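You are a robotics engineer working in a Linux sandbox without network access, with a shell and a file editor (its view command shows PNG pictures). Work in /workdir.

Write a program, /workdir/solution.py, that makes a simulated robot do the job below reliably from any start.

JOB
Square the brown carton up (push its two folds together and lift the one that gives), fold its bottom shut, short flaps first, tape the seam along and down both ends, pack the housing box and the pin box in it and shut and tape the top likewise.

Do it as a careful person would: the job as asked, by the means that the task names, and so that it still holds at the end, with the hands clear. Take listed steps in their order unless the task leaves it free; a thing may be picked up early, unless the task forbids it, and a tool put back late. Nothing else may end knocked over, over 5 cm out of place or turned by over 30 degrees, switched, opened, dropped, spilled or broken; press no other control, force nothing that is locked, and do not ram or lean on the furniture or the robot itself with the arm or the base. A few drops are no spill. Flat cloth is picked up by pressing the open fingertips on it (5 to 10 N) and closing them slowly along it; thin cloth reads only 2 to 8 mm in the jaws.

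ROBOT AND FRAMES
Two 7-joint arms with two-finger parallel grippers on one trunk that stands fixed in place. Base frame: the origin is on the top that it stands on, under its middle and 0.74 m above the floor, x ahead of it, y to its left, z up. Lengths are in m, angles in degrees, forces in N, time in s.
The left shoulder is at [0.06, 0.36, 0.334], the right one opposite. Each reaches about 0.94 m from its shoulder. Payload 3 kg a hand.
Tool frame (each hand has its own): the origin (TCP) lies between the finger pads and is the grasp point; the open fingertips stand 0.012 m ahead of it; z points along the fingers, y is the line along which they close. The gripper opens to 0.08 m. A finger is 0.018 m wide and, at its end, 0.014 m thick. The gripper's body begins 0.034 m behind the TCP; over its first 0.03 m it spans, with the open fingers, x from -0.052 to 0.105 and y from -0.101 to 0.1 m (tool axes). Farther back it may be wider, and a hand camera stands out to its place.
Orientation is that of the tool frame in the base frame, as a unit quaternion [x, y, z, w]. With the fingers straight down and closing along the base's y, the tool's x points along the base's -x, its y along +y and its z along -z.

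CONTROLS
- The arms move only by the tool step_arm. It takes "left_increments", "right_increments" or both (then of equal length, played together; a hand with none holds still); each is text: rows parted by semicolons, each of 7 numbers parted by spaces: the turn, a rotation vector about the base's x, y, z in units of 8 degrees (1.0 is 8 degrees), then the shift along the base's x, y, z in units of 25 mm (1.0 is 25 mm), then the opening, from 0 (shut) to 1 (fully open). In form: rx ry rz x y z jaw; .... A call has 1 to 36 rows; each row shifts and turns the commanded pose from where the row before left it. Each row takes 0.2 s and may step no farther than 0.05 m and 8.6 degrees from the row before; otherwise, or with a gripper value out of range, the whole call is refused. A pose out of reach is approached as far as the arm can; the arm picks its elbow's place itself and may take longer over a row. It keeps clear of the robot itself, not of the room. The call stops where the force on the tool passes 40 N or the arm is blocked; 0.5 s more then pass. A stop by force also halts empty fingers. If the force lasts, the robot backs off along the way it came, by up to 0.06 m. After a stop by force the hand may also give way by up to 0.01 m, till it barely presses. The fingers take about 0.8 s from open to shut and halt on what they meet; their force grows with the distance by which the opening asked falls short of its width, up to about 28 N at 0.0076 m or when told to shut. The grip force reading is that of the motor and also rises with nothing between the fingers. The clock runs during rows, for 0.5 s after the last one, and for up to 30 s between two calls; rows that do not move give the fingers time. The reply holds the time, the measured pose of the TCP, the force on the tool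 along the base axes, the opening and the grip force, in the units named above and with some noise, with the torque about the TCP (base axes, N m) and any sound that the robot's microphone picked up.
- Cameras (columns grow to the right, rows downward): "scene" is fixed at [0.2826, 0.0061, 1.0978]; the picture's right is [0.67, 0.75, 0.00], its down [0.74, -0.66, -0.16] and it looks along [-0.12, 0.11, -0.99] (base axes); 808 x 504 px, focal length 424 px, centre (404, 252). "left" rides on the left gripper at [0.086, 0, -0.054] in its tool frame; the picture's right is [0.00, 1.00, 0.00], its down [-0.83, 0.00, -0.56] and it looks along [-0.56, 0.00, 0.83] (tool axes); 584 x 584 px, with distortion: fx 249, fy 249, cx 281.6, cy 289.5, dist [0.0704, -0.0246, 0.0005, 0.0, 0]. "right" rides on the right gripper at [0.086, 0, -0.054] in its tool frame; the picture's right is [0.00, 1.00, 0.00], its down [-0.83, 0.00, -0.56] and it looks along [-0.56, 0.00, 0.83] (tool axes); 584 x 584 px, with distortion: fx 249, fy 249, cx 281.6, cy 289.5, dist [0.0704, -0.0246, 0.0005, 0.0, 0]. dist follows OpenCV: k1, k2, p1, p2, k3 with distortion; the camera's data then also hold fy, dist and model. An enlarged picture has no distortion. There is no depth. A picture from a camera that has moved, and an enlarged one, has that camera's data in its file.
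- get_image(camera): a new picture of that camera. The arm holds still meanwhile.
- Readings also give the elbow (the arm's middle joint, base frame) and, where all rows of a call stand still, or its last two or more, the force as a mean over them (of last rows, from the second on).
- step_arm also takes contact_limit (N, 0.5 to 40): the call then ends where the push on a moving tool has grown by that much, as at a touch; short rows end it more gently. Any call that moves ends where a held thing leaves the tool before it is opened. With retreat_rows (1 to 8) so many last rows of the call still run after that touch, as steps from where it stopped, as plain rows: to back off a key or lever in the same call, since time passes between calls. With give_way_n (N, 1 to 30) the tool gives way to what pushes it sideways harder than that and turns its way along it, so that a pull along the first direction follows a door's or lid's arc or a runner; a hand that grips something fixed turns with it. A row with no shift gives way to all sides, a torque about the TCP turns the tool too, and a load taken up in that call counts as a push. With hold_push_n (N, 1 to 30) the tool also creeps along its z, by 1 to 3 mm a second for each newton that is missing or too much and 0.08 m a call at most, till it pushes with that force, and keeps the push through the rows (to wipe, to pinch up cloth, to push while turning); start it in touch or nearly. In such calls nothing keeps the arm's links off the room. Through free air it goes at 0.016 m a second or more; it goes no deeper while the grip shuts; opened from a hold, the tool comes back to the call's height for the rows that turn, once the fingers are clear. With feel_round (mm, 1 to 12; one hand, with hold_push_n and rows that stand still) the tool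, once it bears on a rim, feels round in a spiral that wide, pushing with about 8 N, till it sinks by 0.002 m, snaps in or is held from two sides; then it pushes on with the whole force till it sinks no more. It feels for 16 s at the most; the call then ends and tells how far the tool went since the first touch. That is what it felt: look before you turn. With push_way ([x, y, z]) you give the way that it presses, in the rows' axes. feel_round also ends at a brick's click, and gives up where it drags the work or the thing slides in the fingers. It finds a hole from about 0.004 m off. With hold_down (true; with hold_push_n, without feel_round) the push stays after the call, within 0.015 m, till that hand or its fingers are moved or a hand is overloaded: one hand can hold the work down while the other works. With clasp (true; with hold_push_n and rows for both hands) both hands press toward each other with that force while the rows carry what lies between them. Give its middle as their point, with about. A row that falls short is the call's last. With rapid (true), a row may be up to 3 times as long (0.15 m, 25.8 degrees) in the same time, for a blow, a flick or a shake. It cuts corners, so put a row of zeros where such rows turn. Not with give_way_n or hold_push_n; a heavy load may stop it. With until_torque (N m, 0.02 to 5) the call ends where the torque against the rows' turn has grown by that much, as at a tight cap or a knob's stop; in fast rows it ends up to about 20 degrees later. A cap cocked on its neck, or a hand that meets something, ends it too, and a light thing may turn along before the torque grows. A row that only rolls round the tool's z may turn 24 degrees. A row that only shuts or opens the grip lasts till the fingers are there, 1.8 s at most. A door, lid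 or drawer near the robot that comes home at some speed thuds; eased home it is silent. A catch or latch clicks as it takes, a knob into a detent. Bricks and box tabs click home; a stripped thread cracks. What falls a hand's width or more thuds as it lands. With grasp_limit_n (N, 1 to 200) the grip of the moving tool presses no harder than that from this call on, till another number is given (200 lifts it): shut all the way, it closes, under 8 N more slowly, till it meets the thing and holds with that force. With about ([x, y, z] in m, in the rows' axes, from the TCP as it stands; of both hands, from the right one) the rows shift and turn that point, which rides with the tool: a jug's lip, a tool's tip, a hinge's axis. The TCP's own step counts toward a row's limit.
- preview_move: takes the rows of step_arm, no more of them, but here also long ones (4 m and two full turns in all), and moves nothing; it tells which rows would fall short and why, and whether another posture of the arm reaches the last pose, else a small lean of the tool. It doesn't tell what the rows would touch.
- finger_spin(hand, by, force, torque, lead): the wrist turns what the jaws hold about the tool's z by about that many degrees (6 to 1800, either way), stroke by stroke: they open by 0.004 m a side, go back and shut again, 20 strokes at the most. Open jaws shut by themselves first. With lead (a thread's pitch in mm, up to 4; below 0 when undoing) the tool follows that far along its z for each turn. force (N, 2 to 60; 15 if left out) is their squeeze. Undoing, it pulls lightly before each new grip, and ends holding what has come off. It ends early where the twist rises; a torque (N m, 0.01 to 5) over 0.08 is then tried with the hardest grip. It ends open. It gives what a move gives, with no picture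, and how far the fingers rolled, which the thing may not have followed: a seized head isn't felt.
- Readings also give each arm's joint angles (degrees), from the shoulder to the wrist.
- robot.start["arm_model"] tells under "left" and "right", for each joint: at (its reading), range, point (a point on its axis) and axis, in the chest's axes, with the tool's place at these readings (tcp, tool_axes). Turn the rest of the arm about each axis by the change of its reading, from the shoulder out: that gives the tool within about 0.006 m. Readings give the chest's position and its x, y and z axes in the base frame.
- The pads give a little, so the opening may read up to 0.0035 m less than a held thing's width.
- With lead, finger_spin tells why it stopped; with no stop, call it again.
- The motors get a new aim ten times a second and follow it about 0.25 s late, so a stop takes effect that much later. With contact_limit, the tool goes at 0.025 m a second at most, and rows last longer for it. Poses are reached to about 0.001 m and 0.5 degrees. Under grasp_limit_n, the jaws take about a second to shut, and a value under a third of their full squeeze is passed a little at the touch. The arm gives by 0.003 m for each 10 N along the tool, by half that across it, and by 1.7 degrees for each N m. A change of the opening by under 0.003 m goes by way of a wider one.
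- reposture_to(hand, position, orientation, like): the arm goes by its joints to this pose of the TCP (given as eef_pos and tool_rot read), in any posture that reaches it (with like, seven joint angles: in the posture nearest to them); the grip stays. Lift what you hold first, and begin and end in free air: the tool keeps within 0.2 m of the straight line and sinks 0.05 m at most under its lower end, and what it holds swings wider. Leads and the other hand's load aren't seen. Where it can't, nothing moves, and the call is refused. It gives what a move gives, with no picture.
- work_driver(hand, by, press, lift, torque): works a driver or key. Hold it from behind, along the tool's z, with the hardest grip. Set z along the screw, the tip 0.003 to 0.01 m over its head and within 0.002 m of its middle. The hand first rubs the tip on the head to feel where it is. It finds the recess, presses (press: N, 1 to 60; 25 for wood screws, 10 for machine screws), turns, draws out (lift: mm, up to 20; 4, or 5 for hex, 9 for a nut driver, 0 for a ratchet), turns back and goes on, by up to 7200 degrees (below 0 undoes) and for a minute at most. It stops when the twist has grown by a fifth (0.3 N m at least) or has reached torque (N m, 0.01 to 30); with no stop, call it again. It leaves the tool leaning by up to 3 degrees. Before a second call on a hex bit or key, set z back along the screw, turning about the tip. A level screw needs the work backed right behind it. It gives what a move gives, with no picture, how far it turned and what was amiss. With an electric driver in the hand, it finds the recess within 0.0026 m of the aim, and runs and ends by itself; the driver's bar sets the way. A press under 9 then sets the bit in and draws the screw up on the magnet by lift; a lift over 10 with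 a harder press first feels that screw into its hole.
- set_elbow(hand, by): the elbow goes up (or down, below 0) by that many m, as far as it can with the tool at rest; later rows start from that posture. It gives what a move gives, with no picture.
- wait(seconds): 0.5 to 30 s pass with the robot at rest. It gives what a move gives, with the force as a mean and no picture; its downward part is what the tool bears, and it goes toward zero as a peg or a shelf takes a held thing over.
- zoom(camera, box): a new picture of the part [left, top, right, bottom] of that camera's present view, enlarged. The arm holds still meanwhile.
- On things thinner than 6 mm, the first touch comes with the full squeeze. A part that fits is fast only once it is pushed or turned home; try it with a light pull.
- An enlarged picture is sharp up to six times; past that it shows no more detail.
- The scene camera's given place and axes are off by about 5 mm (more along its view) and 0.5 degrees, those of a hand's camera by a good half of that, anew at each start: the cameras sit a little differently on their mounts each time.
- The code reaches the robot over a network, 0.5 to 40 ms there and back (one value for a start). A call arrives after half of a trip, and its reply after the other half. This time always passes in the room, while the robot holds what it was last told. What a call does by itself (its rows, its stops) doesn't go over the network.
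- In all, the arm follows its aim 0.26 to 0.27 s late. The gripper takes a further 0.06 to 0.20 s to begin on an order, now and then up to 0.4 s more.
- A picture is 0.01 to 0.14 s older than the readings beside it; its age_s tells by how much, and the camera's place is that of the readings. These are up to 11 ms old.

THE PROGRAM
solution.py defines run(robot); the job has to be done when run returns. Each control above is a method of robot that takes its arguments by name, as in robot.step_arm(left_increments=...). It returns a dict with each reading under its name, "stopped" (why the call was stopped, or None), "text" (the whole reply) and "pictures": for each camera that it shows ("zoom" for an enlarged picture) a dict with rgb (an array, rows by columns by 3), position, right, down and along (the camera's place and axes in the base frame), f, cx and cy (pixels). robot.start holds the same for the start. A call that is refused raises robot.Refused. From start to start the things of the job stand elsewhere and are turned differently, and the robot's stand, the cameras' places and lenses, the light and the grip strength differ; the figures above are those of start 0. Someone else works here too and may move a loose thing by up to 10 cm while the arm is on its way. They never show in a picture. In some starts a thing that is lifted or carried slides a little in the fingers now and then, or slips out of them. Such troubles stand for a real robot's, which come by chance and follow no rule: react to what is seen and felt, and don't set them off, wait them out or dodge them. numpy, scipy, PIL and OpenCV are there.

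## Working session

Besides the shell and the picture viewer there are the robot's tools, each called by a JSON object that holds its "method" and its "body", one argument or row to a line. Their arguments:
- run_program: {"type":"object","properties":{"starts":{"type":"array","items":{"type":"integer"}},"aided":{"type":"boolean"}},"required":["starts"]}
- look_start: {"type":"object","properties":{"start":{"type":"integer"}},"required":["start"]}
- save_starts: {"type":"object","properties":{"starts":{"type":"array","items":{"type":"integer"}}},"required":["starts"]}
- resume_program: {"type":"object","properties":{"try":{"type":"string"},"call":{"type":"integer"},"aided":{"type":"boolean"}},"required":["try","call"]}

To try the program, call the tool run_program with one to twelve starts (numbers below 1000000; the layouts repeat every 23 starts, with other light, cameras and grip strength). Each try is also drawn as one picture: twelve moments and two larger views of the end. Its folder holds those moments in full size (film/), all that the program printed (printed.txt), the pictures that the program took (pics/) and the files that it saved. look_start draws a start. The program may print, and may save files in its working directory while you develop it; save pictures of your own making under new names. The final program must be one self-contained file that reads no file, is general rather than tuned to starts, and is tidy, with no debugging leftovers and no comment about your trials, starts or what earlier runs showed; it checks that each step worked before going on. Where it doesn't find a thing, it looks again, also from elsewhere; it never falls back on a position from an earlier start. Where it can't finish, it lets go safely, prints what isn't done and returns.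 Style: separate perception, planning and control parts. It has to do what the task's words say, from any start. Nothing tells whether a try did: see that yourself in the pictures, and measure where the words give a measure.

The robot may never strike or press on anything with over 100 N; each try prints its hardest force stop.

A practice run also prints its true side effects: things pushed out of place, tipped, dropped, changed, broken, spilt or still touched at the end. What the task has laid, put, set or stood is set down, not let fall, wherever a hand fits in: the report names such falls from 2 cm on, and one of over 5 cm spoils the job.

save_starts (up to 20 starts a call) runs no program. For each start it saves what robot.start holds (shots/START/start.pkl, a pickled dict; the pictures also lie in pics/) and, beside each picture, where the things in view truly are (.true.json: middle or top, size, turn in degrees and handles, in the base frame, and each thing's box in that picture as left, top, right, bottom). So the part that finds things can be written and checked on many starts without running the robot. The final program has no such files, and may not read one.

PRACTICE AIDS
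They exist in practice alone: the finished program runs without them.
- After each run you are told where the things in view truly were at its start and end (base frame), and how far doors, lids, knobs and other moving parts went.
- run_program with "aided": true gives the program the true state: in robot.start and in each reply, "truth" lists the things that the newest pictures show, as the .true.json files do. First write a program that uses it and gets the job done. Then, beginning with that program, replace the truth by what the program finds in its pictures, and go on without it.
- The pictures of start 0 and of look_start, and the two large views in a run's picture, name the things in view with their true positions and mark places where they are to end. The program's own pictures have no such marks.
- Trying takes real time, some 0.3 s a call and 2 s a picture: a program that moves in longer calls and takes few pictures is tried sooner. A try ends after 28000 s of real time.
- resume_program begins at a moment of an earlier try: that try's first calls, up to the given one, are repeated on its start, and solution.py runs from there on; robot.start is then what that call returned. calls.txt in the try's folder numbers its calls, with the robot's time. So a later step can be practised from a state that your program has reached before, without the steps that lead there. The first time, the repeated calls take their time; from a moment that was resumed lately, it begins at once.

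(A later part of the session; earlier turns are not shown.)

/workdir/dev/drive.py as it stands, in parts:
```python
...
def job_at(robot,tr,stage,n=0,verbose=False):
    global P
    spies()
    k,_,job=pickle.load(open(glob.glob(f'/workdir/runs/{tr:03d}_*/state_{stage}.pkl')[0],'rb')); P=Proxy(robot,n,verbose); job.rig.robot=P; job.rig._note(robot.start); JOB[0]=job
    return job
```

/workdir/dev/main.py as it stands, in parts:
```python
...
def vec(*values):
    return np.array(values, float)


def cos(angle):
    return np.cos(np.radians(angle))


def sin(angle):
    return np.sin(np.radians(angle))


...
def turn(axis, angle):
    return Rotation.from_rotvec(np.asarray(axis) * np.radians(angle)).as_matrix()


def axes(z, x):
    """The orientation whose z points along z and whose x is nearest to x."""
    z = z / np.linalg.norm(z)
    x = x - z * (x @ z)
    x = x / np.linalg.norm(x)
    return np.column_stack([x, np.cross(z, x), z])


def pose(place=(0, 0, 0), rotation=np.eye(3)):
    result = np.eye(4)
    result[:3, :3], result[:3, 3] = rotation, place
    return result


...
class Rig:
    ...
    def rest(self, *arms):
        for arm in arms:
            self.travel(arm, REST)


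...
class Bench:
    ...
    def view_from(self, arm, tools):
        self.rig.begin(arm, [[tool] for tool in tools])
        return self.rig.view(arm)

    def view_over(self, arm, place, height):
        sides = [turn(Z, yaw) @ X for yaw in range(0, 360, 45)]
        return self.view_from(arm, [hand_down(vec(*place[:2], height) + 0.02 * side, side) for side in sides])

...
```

```bash
cd /workdir; head -48 runs/070_start0/printed.txt | cut -c1-215; python3 dev/sheet.py 070 -c 4 -h 300
```

```text
== 8 tape the bottom call 242 t 511
plan 0.6085419779562778 0.6131585455037635 1.4753616273438614 0.5721206578995559
   [246] r p[0.1882, -0.056, 0.2811] F[-0.1, -0.1, -0.6] o0.08 q[-25, 57, 114, 141, -49, 108, 6] 
   [247] r p[0.1873, -0.0551, 0.2143] F[-0.6, -1.3, 8.9] o0.0792 q[-23, 56, 105, 145, -55, 100, 7] {'contact_limit': 30}
   [248] r p[0.1873, -0.0551, 0.2029] F[0.2, -3.4, 24.5] o0.0788 q[-22, 56, 103, 146, -56, 98, 8] {'hold_push_n': 25, 'hold_down': True}
hold -0.0029923048454132684
   [251|pic1] find_gun [0.088, 0.59, 190.194] a0.95 v1.00 | redtapegun:[0.086, 0.586, 0.029],-170.0
   [255] l p[0.1297, 0.6121, 0.0755] F[-0.5, 0.4, -0.6] o0.0599 q[-21, 24, -54, 148, -151, -24, -91] 
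   [256] l p[0.1303, 0.6123, 0.0312] F[0.3, -0.4, 0.0] o0.0599 q[-35, 29, -42, 147, -143, -18, -99] {'contact_limit': 6}
   [257] l p[0.1304, 0.6123, 0.0312] F[-0.4, -0.1, -0.6] o0.0219 q[-35, 29, -41, 147, -143, -18, -99] 
   [258] l p[0.1287, 0.6126, 0.074] F[-0.5, 0.6, -3.2] o0.0219 q[-22, 25, -54, 148, -151, -24, -92] 
   [259] REFUSED reposture_to it found no way there; nothing moved left [-56, 25, -36, 111, -139, -12, -72] [-44, 12, -26, 108, -92, 21, -67] jm:20.700 dex:0.030 base:0.271@0/10 s5-8 self:0.239@8/10 s10-4 other:0.14
   [260] l p[0.2228, 1.0128, 0.281] F[0.2, 0.2, -3.2] o0.0219 q[-45, 21, -39, 108, -124, -1, -64] 
   [269] l p[0.2003, 0.32, 0.2479] F[-0.2, 0.0, -3.9] o0.0219 q[8, -1, -5, 152, 8, 113, -39] 
   [270] l p[0.2007, 0.3127, 0.2473] F[1.2, 1.6, -4.6] o0.0219 q[8, -1, -4, 152, 10, 113, -38] {'contact_limit': 3} stopped in row 6 (left hand): the force on the tool changed by as much as was asked; the commanded 
   [271] l p[0.2002, 0.3106, 0.2479] F[-0.1, 6.2, -4.5] o0.0219 q[8, -1, -4, 152, 10, 113, -37] {'hold_push_n': 7}
   [272] l p[0.2006, 0.2949, 0.3223] F[-0.1, 2.5, -3.9] o0.0221 q[9, -12, -2, 149, 13, 125, -27] {'hold_push_n': 7} heard: rip, rip
up heard: rip, rip [-0.1  2.5 -3.9]
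   [273|pic2] scene :[0.273, 0.02, 0.136],89.0 fB:91 fT:0 inside:[0.186, 0.022, 0.181],89.0 kB:91 kW:92 lB:104 lW:88 rB:103 rT:-0 rW:88
   [274] l p[0.2004, 0.2632, 0.353] F[0.4, 0.0, -3.5] o0.022 q[10, -15, 1, 147, 18, 129, -15] 
   [275] l p[0.2003, 0.2631, 0.3489] F[-1.4, 2.1, 5.0] o0.0219 q[10, -14, 1, 147, 18, 128, -17] {'hold_push_n': 10} heard: rip
   [276] l p[0.1988, 0.2221, 0.3514] F[0.3, 1.8, 5.6] o0.0223 q[12, -13, 5, 146, 25, 127, -9] {'hold_push_n': 10} heard: rip
lock heard: ripheard: rip [0.3 1.8 5.6]
   [277|pic3] scene :[0.273, 0.02, 0.136],89.0 fB:91 fT:0 inside:[0.186, 0.022, 0.181],89.0 kB:91 kW:92 lB:104 lW:88 rB:103 rT:-0 rW:88
   [278] r p[0.1878, -0.0566, 0.2079] F[-0.3, -0.6, -0.5] o0.0798 q[-23, 56, 104, 146, -55, 99, 7] 
   [283] l p[0.1986, 0.2218, 0.3514] F[-0.9, 0.6, 3.7] o0.0226 q[12, -13, 5, 146, 25, 127, -9] {'hold_push_n': 10}
   [284] l p[0.1957, 0.067, 0.3792] F[-0.2, 1.7, 11.8] o0.0256 q[19, -4, 17, 132, 44, 123, 33] {'hold_push_n': 10} heard: rip, rip, rip, rip, rip, rip
   [285] l p[0.1919, -0.0934, 0.3789] F[0.0, 0.4, 3.3] o0.0219 q[29, 17, 24, 109, 51, 116, 75] {'hold_push_n': 10} heard: rip, rip
   [286] l p[0.1886, -0.1943, 0.3514] F[0.7, 0.2, 2.5] o0.0219 q[38, 35, 25, 88, 52, 113, 101] {'hold_push_n': 10} heard: rip, rip, rip
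along heard: rip, rip, rip, rip, rip, ripheard: rip, ripheard: rip, rip, rip [0.7 0.2 2.5]
   [287|pic4] scene :[0.274, 0.02, 0.136],89.0 fB:91 fT:2 inside:[0.187, 0.022, 0.181],89.0 kB:90 kW:92 lB:104 lW:88 rB:103 rW:88
   [291] REFUSED reposture_to it found no way there; nothing moved right [-4, 35, 122, 117, -16, 38, -37] [-12, 35, 114, 134, -44, 43, -38] jm:40.234 dex:0.117 post:0.008 other:0.020 base:0.139@9/10 s26-8 self:0.194
   [292] r p[-0.0576, 0.1934, 0.4448] F[0.7, -1.1, 1.3] o0.0798 q[-10, 33, 118, 127, -30, 40, -39] 
   [297] r p[0.1397, 0.11, 0.2354] F[-0.5, 0.7, -0.3] o0.0 q[-10, 19, 100, 137, -53, 61, -55] 
   [298] r p[0.1398, 0.1105, 0.2126] F[0.2, 0.8, -0.2] o0.0 q[-4, 17, 92, 138, -53, 57, -54] {'contact_limit': 30}
   [299] r p[0.1385, 0.1108, 0.2027] F[0.9, -7.3, 19.3] o0.0 q[0, 17, 88, 138, -53, 56, -54] {'hold_push_n': 20, 'hold_down': True}
   [300] l p[0.1887, -0.1944, 0.3504] F[-0.6, -1.7, 4.5] o0.0219 q[38, 35, 25, 89, 52, 112, 101] {'hold_push_n': 10}
   [301] l p[0.1883, -0.2202, 0.3433] F[-0.1, -2.2, -1.3] o0.0219 q[40, 40, 25, 82, 51, 112, 104] {'hold_push_n': 10}
   [302] l p[0.1887, -0.2365, 0.328] F[-0.3, 0.0, -3.4] o0.0219 q[42, 44, 25, 78, 51, 112, 107] 
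   [303] l p[0.1888, -0.2291, 0.3275] F[0.5, -1.3, -4.2] o0.0219 q[41, 43, 25, 80, 51, 112, 106] {'hold_push_n': 6}
   [304] l p[0.1879, -0.2241, 0.271] F[0.9, -3.8, -3.5] o0.0218 q[42, 46, 24, 82, 48, 109, 100] {'hold_push_n': 6}
down  [ 0.9 -3.8 -3.5]
   [305|pic5] scene :[0.275, 0.028, 0.137],91.0 fB:91 fT:0 inside:[0.189, 0.027, 0.181],91.0 kB:91 kW:92 lB:104 lW:88 rB:103 rT:-0 rW:88
   [306] l p[0.1895, -0.1898, 0.298] F[-0.5, -4.7, -1.7] o0.0221 q[37, 37, 25, 92, 49, 107, 84] {'hold_push_n': 6} heard: snap
cut heard: snap [-0.5 -4.7 -1.7]
   [307|pic6] scene :[0.276, 0.028, 0.137],91.0 fB:91 fT:0 inside:[0.189, 0.027, 0.181],91.0 kB:91 kW:92 lB:104 lW:88 rB:103 rT:-0 rW:88
   [308] l p[0.1894, -0.2102, 0.3063] F[-0.6, 0.6, -4.6] o0.0221 q[38, 40, 26, 87, 49, 108, 87] 
   [309] r p[0.1383, 0.1105, 0.2276] F[-0.1, -0.9, 0.3] o0.0 q[-9, 18, 98, 138, -53, 59, -55] 
['/workdir/runs/070_start0'] 7
```

View /workdir/runs/070_start0/film.png

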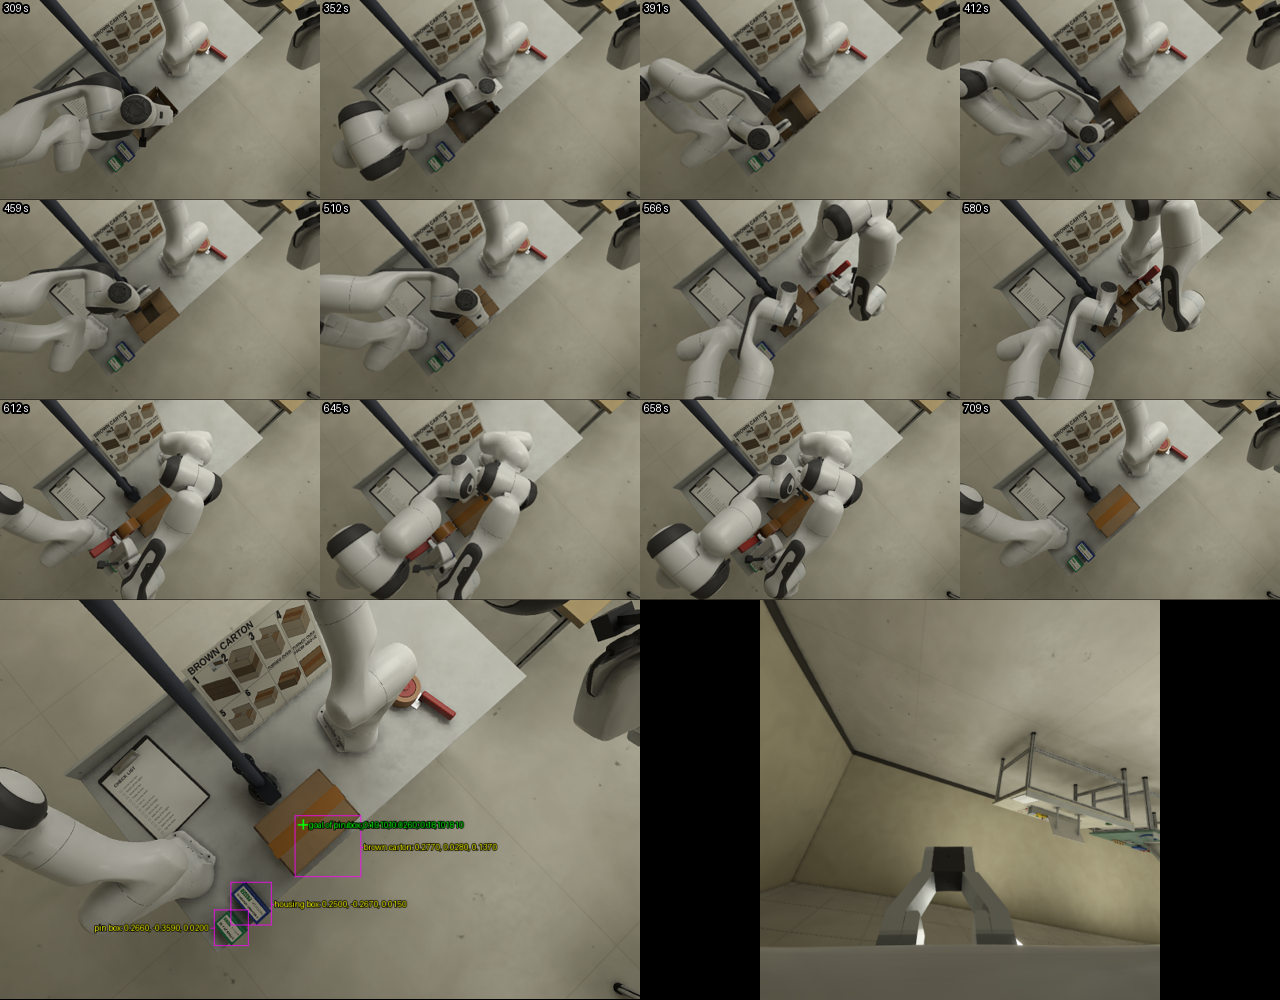

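```bash
cd /workdir
cat > solution.py <<'E'
import sys; sys.path.insert(0,'/workdir/dev')
import drive
from main import *
def run(robot):
    job=drive.job_at(robot,70,10,329); rig=job.rig
    ends(job)
def ends(job):
    rig=job.rig; c=job.carton
    for arm in (1,-1):
        target=vec(c.x,c.y+arm*0.124,c.top-0.03)
        tools=[]
        for az in (50,65,35):
          for el in (15,30):
            d=vec(cos(az)*cos(el),arm*sin(az)*cos(el),sin(el)); cam=target+d*0.2
            for up in (Z,-Z):
                R=axes(-d,up)@turn(Y,34); tools.append(pose(cam-R@vec(0.086,0,-0.054),R))
        job.bench.view_from(arm,tools); rig.rest(arm)
    job.bench.view_over(-1,(c.x,c.y),0.36); rig.rest(-1)
E
cp solution.py dev/ends.py
```

```text
(no output)
```

{"method": "resume_program", "body": {
  "try": "070_start0",
  "call": 329,
  "aided": true
}}

```text
start 0: the program ran to its end; ended at 725 s after 15 calls; force stops 0; side effects: none; picture: runs/071_start0/film.png
truly, at the start (base frame, m): housing box middle [0.196, -0.172, 0.015], turned -57.0 degrees; brown carton inside top [0.16, 0.165, 0.089], turned 90.0 degrees; pin box middle [0.043, -0.122, 0.02], turned -80.0 degrees; brown carton back bottom flap middle [0.209, 0.335, 0.012], turned to 0.0 degrees (shut 90.0, open 0.0)
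truly, at the end (base frame, m): brown carton middle [0.276, 0.028, 0.137], turned 91.0 degrees; housing box middle [0.25, -0.267, 0.015], turned -179.0 degrees; brown carton inside top [0.189, 0.027, 0.181], turned 91.0 degrees; pin box middle [0.266, -0.359, 0.02], turned -180.0 degrees
truly, parts that move: brown carton back bottom flap turns from 90 (shut) to 0 (open) degrees: 0 at the start, 0 to 90.7 on the way, 90.7 at the end; brown carton front bottom flap turns from 90 (shut) to 0 (open) degrees: 46.4 at the start, 46.4 to 90.7 on the way, 90.6 at the end; brown carton left bottom flap turns from 90 (shut) to 0 (open) degrees: 103.6 at the start, 103.5 to 103.6 on the way, 103.5 at the end; brown carton right bottom flap turns from 90 (shut) to 0 (open) degrees: 103.5 at the start, 103.4 to 103.5 on the way, 103.4 at the end; brown carton back wall turns from 90 (shut) to 0 (open) degrees: 91.8 at the start, 91.5 to 91.8 on the way, 91.6 at the end; brown carton left wall turns from 90 (shut) to 0 (open) degrees: 88.2 at the start, 88.2 to 88.5 on the way, 88.4 at the end; brown carton right wall turns from 90 (shut) to 0 (open) degrees: 88.4 at the start, 88.4 to 88.4 on the way, 88.4 at the end; brown carton right top flap turns from 90 (shut) to 0 (open) degrees: -0 at the start, -0 to -0 on the way, -0 at the end
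```

```bash
cd /workdir; python3 dev/sheet.py 071 -c 3 -h 480
```

```text
['/workdir/runs/071_start0'] 3
```

View /workdir/view/a.png

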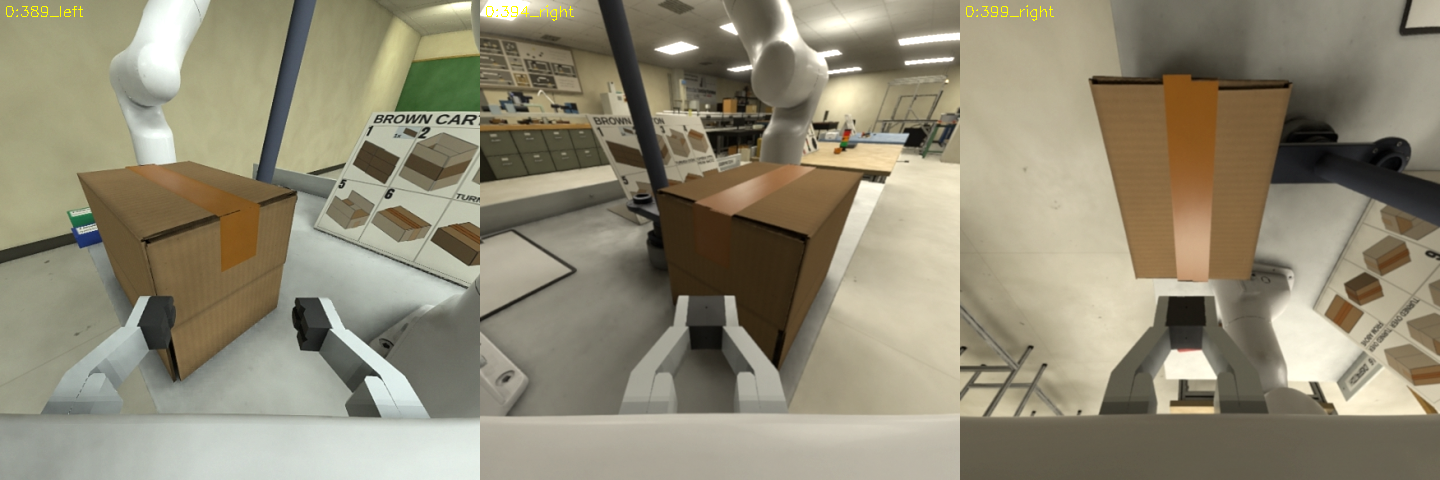

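```bash
cd /workdir; wc -l src/*.py dev/*.py
```

```text
   245 src/a_base.py
    87 src/b_shapes.py
   253 src/c_see.py
   168 src/d_plan.py
   209 src/e_ways.py
   138 src/f_control.py
   507 src/g_job.py
     5 dev/build.py
    19 dev/cal.py
   127 dev/cl.py
    15 dev/col.py
    77 dev/drive.py
    70 dev/dry.py
    18 dev/ends.py
    10 dev/film.py
   186 dev/kin.py
   241 dev/lib.py
  1619 dev/main.py
    21 dev/ov.py
    14 dev/p1.py
    12 dev/p2.py
     7 dev/p3.py
     9 dev/p4.py
    15 dev/p5.py
    14 dev/reach.py
     8 dev/s1.py
    12 dev/s10.py
    12 dev/s11.py
     9 dev/s12.py
    11 dev/s2.py
     5 dev/s3.py
    15 dev/s4.py
    17 dev/s5.py
    14 dev/s6.py
    12 dev/s7.py
    15 dev/s8.py
     8 dev/s9.py
    37 dev/sc.py
    21 dev/sheet.py
    45 dev/sq.py
    22 dev/t.py
    21 dev/t2.py
    13 dev/t3.py
    25 dev/t4.py
    34 dev/t5.py
     3 dev/t6.py
    25 dev/t7.py
  4470 total
```

```bash
cd /workdir; cat src/a_base.py src/b_shapes.py
```

```text
"""Square up a flat carton, tape its bottom, pack two boxes into it and tape its top.

Parts, in this order: geometry, the robot's body, the things' shapes, perception,
planning, control, and the job itself. Lengths are in m, angles in degrees, and
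poses are 4 x 4 matrices in the base frame.
"""
import itertools
from dataclasses import dataclass, field, replace

import cv2
import numpy as np
from scipy.ndimage import map_coordinates
from scipy.spatial.transform import Rotation


class Trouble(Exception):
    """A step has not worked."""


class Dropped(Trouble):
    """A held thing has left the fingers."""


# ======================================================================================
# Geometry
# ======================================================================================

X, Y, Z = np.eye(3)
MIRROR = np.diag([1.0, -1.0, 1.0, 1.0])


def vec(*values):
    return np.array(values, float)


def cos(angle):
    return np.cos(np.radians(angle))


def sin(angle):
    return np.sin(np.radians(angle))


def wrap(angle, period=360):
    return (angle + period / 2) % period - period / 2


def turn(axis, angle):
    return Rotation.from_rotvec(np.asarray(axis) * np.radians(angle)).as_matrix()


def axes(z, x):
    """The orientation whose z points along z and whose x is nearest to x."""
    z = z / np.linalg.norm(z)
    x = x - z * (x @ z)
    x = x / np.linalg.norm(x)
    return np.column_stack([x, np.cross(z, x), z])


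def pose(place=(0, 0, 0), rotation=np.eye(3)):
    result = np.eye(4)
    result[:3, :3], result[:3, 3] = rotation, place
    return result


def flat_pose(x, y, yaw):
    return pose((x, y, 0), turn(Z, yaw))


def yaw_of(frame):
    return np.degrees(np.arctan2(frame[1, 0], frame[0, 0]))


def moved(frame, shift):
    return pose(shift) @ frame


def carry_points(frame, points):
    return np.asarray(points) @ frame[:3, :3].T + frame[:3, 3]


def mirrored(frame, side):
    """The frame itself for the left side (+1), its mirror image for the right (-1)."""
    return frame if side > 0 else MIRROR @ frame @ MIRROR


def difference(start, end):
    """Shift and rotation vector (degrees) that lead from one pose to another."""
    spin = Rotation.from_matrix(end[:3, :3] @ start[:3, :3].T).as_rotvec(degrees=True)
    return end[:3, 3] - start[:3, 3], spin


def steps_between(start, end, stride, swing):
    shift, spin = difference(start, end)
    return max(1, int(np.ceil(max(np.linalg.norm(shift) / stride, np.linalg.norm(spin) / swing) - 1e-6)))


def subdivide(way, stride, swing):
    poses = [way[0]]
    for start, end in zip(way, way[1:]):
        shift, spin = difference(start, end)
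        count = steps_between(start, end, stride, swing)
        for part in np.arange(1, count + 1) / count:
            poses.append(pose(start[:3, 3] + shift * part, turn(spin, part) @ start[:3, :3]))
    return poses


def cuboid(low, high):
    return np.array(list(itertools.product(*zip(low, high))), float)


# ======================================================================================
# The robot's body
# ======================================================================================

LEFT, RIGHT = 1, -1                      # an arm is named by its side; -arm is the other one
ARM_NAME = {LEFT: "left", RIGHT: "right"}
SHOULDER = vec(0.06, -0.36, 0.334)       # of the right arm; the left one is its mirror image
JOINT_LOW = vec(-164, -99, -164, 6, -164, -33, -209)
JOINT_HIGH = vec(164, 99, 164, 174, 164, 179, 119)
UPPER_ARM, ELBOW_STEP, FOREARM, WRIST_STEP, TOOL_LENGTH = 0.316, 0.0825, 0.384, 0.088, 0.207
REST = vec(0, -40, 0, 100, 0, 80, -20)   # high above the table, out of the other arm's way
JAW_SPAN, FINGER_TIP, FINGER_THICKNESS, FINGER_HALF_WIDTH = 0.08, 0.012, 0.014, 0.009

# Spheres (x, y, z, radius) that cover the hand (tool frame) and the fixed parts (base frame).
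HAND_SPHERES = np.array([[0, y, -0.066, 0.034] for y in (-0.068, -0.034, 0, 0.034, 0.068)]
                        + [[0.088, 0, -0.058, 0.02], [0.055, 0, -0.07, 0.014], [-0.04, 0, -0.064, 0.02]]
                        + [[0, y, -0.012, 0.014] for y in (-0.045, 0, 0.045)])
BASE_SPHERES = np.array([[x, y, z, r] for y in (-0.36, 0.36) for x, z, r in (
    (0.06, 0.05, 0.094), (0.06, 0.12, 0.088), (0.06, 0.19, 0.056), (0.06, 0.26, 0.056), (-0.02, 0.06, 0.08))])
POST_SPHERES = np.array([[0, 0, 0.03, 0.055], [0, 0, 0.08, 0.055], [0.03, 0, 0.14, 0.035],
                         [-0.03, 0, 0.14, 0.04], [-0.09, 0, 0.14, 0.04], [-0.15, 0, 0.95, 0.1]]
                        + [[0.018 - 0.24 * z, 0, z, 0.03] for z in np.arange(0.18, 0.9, 0.04)])
FORE, WRIST, HAND, LOAD = 7, 12, 18, 29  # where these parts begin in an arm's list of spheres
NO_LOAD = np.zeros((0, 4))


def _about(axis, radians):
    i, j = (axis + 1) % 3, (axis + 2) % 3
    result = np.zeros(np.shape(radians) + (3, 3))
    result[..., axis, axis] = 1
    result[..., i, i] = result[..., j, j] = np.cos(radians)
    result[..., j, i] = np.sin(radians)
    result[..., i, j] = -result[..., j, i]
    return result


class Chain:
    """The right arm's links for one posture or for an array of postures."""

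    def __init__(self, joints):
        angles = np.radians(np.asarray(joints, float))
        self.turns = [_about(2, angles[..., 0])]
        for i in range(1, 7):
            self.turns.append(self.turns[-1] @ _about(1 if i % 2 else 2, angles[..., i]))
        upper, fore, wrist = self.turns[2], self.turns[3], self.turns[5]
        self.elbow = SHOULDER + upper[..., 2] * UPPER_ARM + upper[..., 0] * ELBOW_STEP
        self.wrist = self.elbow - fore[..., 0] * ELBOW_STEP + fore[..., 2] * FOREARM
        self.flange = self.wrist - wrist[..., 0] * WRIST_STEP
        self.tcp = self.flange + wrist[..., 2] * TOOL_LENGTH
        self.axes = np.stack([r[..., 1 if i % 2 else 2] for i, r in enumerate(self.turns)], -2)

    def jacobian(self):
        shoulder = np.broadcast_to(SHOULDER, self.tcp.shape)
        pivots = np.stack([shoulder] * 3 + [self.elbow, self.wrist, self.wrist, self.flange], -2)
        shifts = np.cross(self.axes, self.tcp[..., None, :] - pivots)
        return np.concatenate([shifts, 0.3 * self.axes], -1).swapaxes(-1, -2)


def tool_pose(arm, joints):
    chain = Chain(joints)
    return mirrored(pose(chain.tcp, chain.turns[6]), -arm)


def arm_spheres(arm, joints, load=NO_LOAD):
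    """Centres and radii of the spheres that cover an arm, its hand and what the hand holds."""
    chain = Chain(joints)
    _, lift, upper, bend, fore, side, roll = np.moveaxis(chain.axes, -2, 0)
    links = ([(SHOULDER + lift * d, 0.065) for d in (0.06, -0.06)]
             + [(SHOULDER + upper * d, 0.06) for d in (0.1, 0.17, 0.24)]
             + [(chain.elbow + bend * d, 0.062) for d in (0.05, -0.05)]
             + [(chain.wrist - fore * d + side * s, r) for d, s, r in (
                 (0.31, 0, 0.06), (0.23, 0, 0.06), (0.17, 0.05, 0.045), (0.12, 0.08, 0.035),
                 (0.06, 0.08, 0.04), (0, 0.075, 0.052), (0, 0, 0.055))]
             + [(chain.flange + roll * d, 0.047) for d in (-0.04, 0.01, 0.06, 0.09)])
    flip = vec(1, -arm, 1)
    held = np.vstack([HAND_SPHERES, load])
    on_tool = chain.tcp[..., None, :] + (held[:, :3] * flip) @ chain.turns[6].swapaxes(-1, -2)
    centres = np.concatenate([np.stack([c for c, _ in links], -2), on_tool], -2)
    return centres * flip, np.r_[[r for _, r in links], held[:, 3]]


def joint_margin(joints):
    return np.minimum(joints - JOINT_LOW, JOINT_HIGH - joints).min(-1)


def postures(arm, tool, spacing=10):
    """Postures that reach a pose, about `spacing` degrees apart (closed form over the last joint)."""
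    tool = mirrored(tool, -arm)
    q7 = np.radians(np.arange(JOINT_LOW[6], JOINT_HIGH[6], 0.5))
    r6 = tool[:3, :3] @ _about(2, -q7)
    wrist = tool[:3, 3] - tool[:3, 2] * TOOL_LENGTH + r6[..., 0] * WRIST_STEP - SHOULDER
    upper, fore = np.hypot(UPPER_ARM, ELBOW_STEP), np.hypot(FOREARM, ELBOW_STEP)
    found = []
    with np.errstate(invalid="ignore", divide="ignore"):
        q4 = (np.arccos(((wrist ** 2).sum(1) - upper ** 2 - fore ** 2) / (2 * upper * fore))
              + np.arctan2(ELBOW_STEP, UPPER_ARM) + np.arctan2(ELBOW_STEP, FOREARM))
        across = ELBOW_STEP * (np.cos(q4) - 1) - UPPER_ARM * np.sin(q4)
        along = ELBOW_STEP * np.sin(q4) + UPPER_ARM * np.cos(q4) + FOREARM
        w6 = np.einsum("nji,nj->ni", r6, wrist)
        for bend, lean in itertools.product((1, -1), repeat=2):
            q6 = np.arctan2(-w6[:, 0], w6[:, 2]) + bend * np.arccos(along / np.hypot(w6[:, 0], w6[:, 2]))
            r5 = r6 @ _about(1, -q6)
            w5 = np.einsum("nji,nj->ni", r5, wrist)
            q5 = np.arctan2(-w5[:, 1] / across, w5[:, 0] / across)
            r3 = r5 @ _about(2, -q5) @ _about(1, -q4)
            q1 = np.arctan2(lean * r3[:, 1, 2], lean * r3[:, 0, 2])
            q2 = lean * np.arccos(np.clip(r3[:, 2, 2], -1, 1))
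            q3 = np.arctan2(lean * r3[:, 2, 1], -lean * r3[:, 2, 0])
            q6 = (q6 + np.pi / 2) % (2 * np.pi) - np.pi / 2
            last = None
            joints = np.degrees(np.c_[q1, q2, q3, q4, q5, q6, q7])
            for candidate in joints[joint_margin(joints) > 3]:
                if last is None or np.abs(candidate - last).max() > spacing:
                    found.append(candidate)
                    last = candidate
    return np.reshape(found, (-1, 7))


def follow(arm, starts, poses):
    """How the arm tracks poses from each start posture: joint paths and the worst pose errors."""
    joints, path, worst = np.array(starts, float), [], 0
    for target in poses:
        target = mirrored(target, -arm)
        for _ in range(2):
            chain = Chain(joints)
            jacobian, off = chain.jacobian(), target[:3, :3] @ chain.turns[6].swapaxes(-1, -2)
            twist = (off - off.swapaxes(-1, -2))[:, [2, 0, 1], [1, 2, 0]]
            error = np.c_[target[:3, 3] - chain.tcp, 0.15 * twist]
            gram = jacobian @ jacobian.swapaxes(-1, -2) + 2e-5 * np.eye(6)
            step = np.degrees(jacobian.swapaxes(-1, -2) @ np.linalg.solve(gram, error[..., None]))[..., 0]
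            joints = joints + step / np.maximum(1, np.abs(step).max(1, keepdims=True) / 8)
        path.append(joints)
        worst = np.maximum(worst, np.linalg.norm(error, axis=1))
    return np.stack(path, 1), worst
# ======================================================================================
# The things' shapes: each is a list of convex solids, given by their corners
# ======================================================================================

GUN, CARTON = "tape gun", "carton"

LENGTH, WIDTH, BOARD, FLAP = 0.24, 0.17, 0.004, 0.086      # the carton, between its hinges
SHORT_HINGE, LONG_HINGE = 0.047, 0.0505                     # from the walls' middle
OPEN_END, SHUT_END = LONG_HINGE + FLAP, LONG_HINGE + BOARD
SHORT_FLAPS, LONG_FLAPS = ("+y", "-y"), ("+x", "-x")

BOX_SIZE = {"housing box": vec(0.125, 0.054, 0.03), "pin box": vec(0.085, 0.056, 0.04)}

LEAFLET_WIDTH, LEAFLET_HEIGHT, LEAFLET_LEAN = 0.42, 0.3, 28

# The gun's frame: x toward its nose, z up as it lies, the origin at half its thickness.
GUN_HALF_THICKNESS = 0.029
ROLLER, ROLLER_RADIUS = vec(0.1415, -0.049, 0), 0.012
ROLL, ROLL_RADIUS = vec(0.0375, 0.011, 0), 0.0535
HANDLE = cuboid((-0.152, -0.026, -0.015), (-0.018, -0.004, 0.015))
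GUN_SPHERES = np.array([[x, -0.015, 0, 0.02] for x in (-0.135, -0.1, -0.07)]
                       + [[*ROLL + 0.028 * vec(cos(a), sin(a), 0), 0.031] for a in range(0, 360, 60)]
                       + [[0.1, -0.03, 0, 0.03], [*ROLLER, 0.025]])


def tube_section(opening):
    """Hinges (y, z) of the carton on its long wall: near fold, foot, far fold, shoulder."""
    rise = WIDTH * vec(cos(opening), sin(opening))
    near, foot = vec(-LENGTH / 2, BOARD), vec(LENGTH / 2, BOARD)
    return np.array([near, foot, foot + rise, near + rise])


def tube_shape(opening, side):
    """The carton on its long wall, with the fold that gives on the given side."""
    hinges, slant = tube_section(opening), vec(sin(opening), -cos(opening)) / 4
    outward = BOARD * np.array([(0, -1), slant, (0, 1), -slant])
    corners = np.vstack([hinges + outward, np.roll(hinges, -1, 0) + outward])
    return [np.array([[x, side * y, z] for x in (-OPEN_END, OPEN_END) for y, z in corners])]


@dataclass
class Carton:
    """The carton on end. Its seam runs along its y, and `bends` are those of the upper flaps."""
    x: float
    y: float
    yaw: float
    middle: float                        # height of the walls' middle
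    shear: float = 0.0
    bends: dict = field(default_factory=lambda: dict.fromkeys(SHORT_FLAPS + LONG_FLAPS, 0.0))

    @property
    def frame(self):
        return flat_pose(self.x, self.y, self.yaw)

    @property
    def top(self):
        return self.middle + SHUT_END

    def hinge(self, flap):
        """A flap's hinge in the carton's frame: x runs along it, y points into the carton."""
        sign, across = (1 if flap[0] == "+" else -1), turn(Z, self.shear) @ X
        if flap in SHORT_FLAPS:
            return pose(sign * Y * LENGTH / 2 + Z * (self.middle + SHORT_HINGE), axes(Z, -sign * across))
        return pose(sign * across * WIDTH / 2 + Z * (self.middle + LONG_HINGE), axes(Z, sign * Y))

    def boards(self):
        """The four walls, then the four upper flaps: each as a frame and its corners in that frame."""
        walls, flaps = [], []
        for flap, bend in self.bends.items():
            hinge = self.frame @ self.hinge(flap)
            half = (WIDTH if flap in SHORT_FLAPS else LENGTH) / 2
            walls.append((hinge, cuboid((-half, -BOARD, -hinge[2, 3]), (half, 0, 0))))
            flaps.append((hinge @ pose(rotation=turn(X, -bend)), cuboid((0.002 - half, -BOARD, 0), (half - 0.002, 0, FLAP))))
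        return walls + flaps

    def shape(self):
        solids = [carry_points(*board) for board in self.boards()]
        return [np.vstack(solids[:4])] + solids[4:]


def box_shape(size):
    return [cuboid(size * (-0.5, -0.5, 0), size * (0.5, 0.5, 1))]


def gun_shape():
    rim = [ROLL + ROLL_RADIUS * vec(cos(a), sin(a), 0) + Z * z for a in range(0, 360, 15) for z in (-0.024, 0.024)]
    return [HANDLE, np.array(rim)]
```

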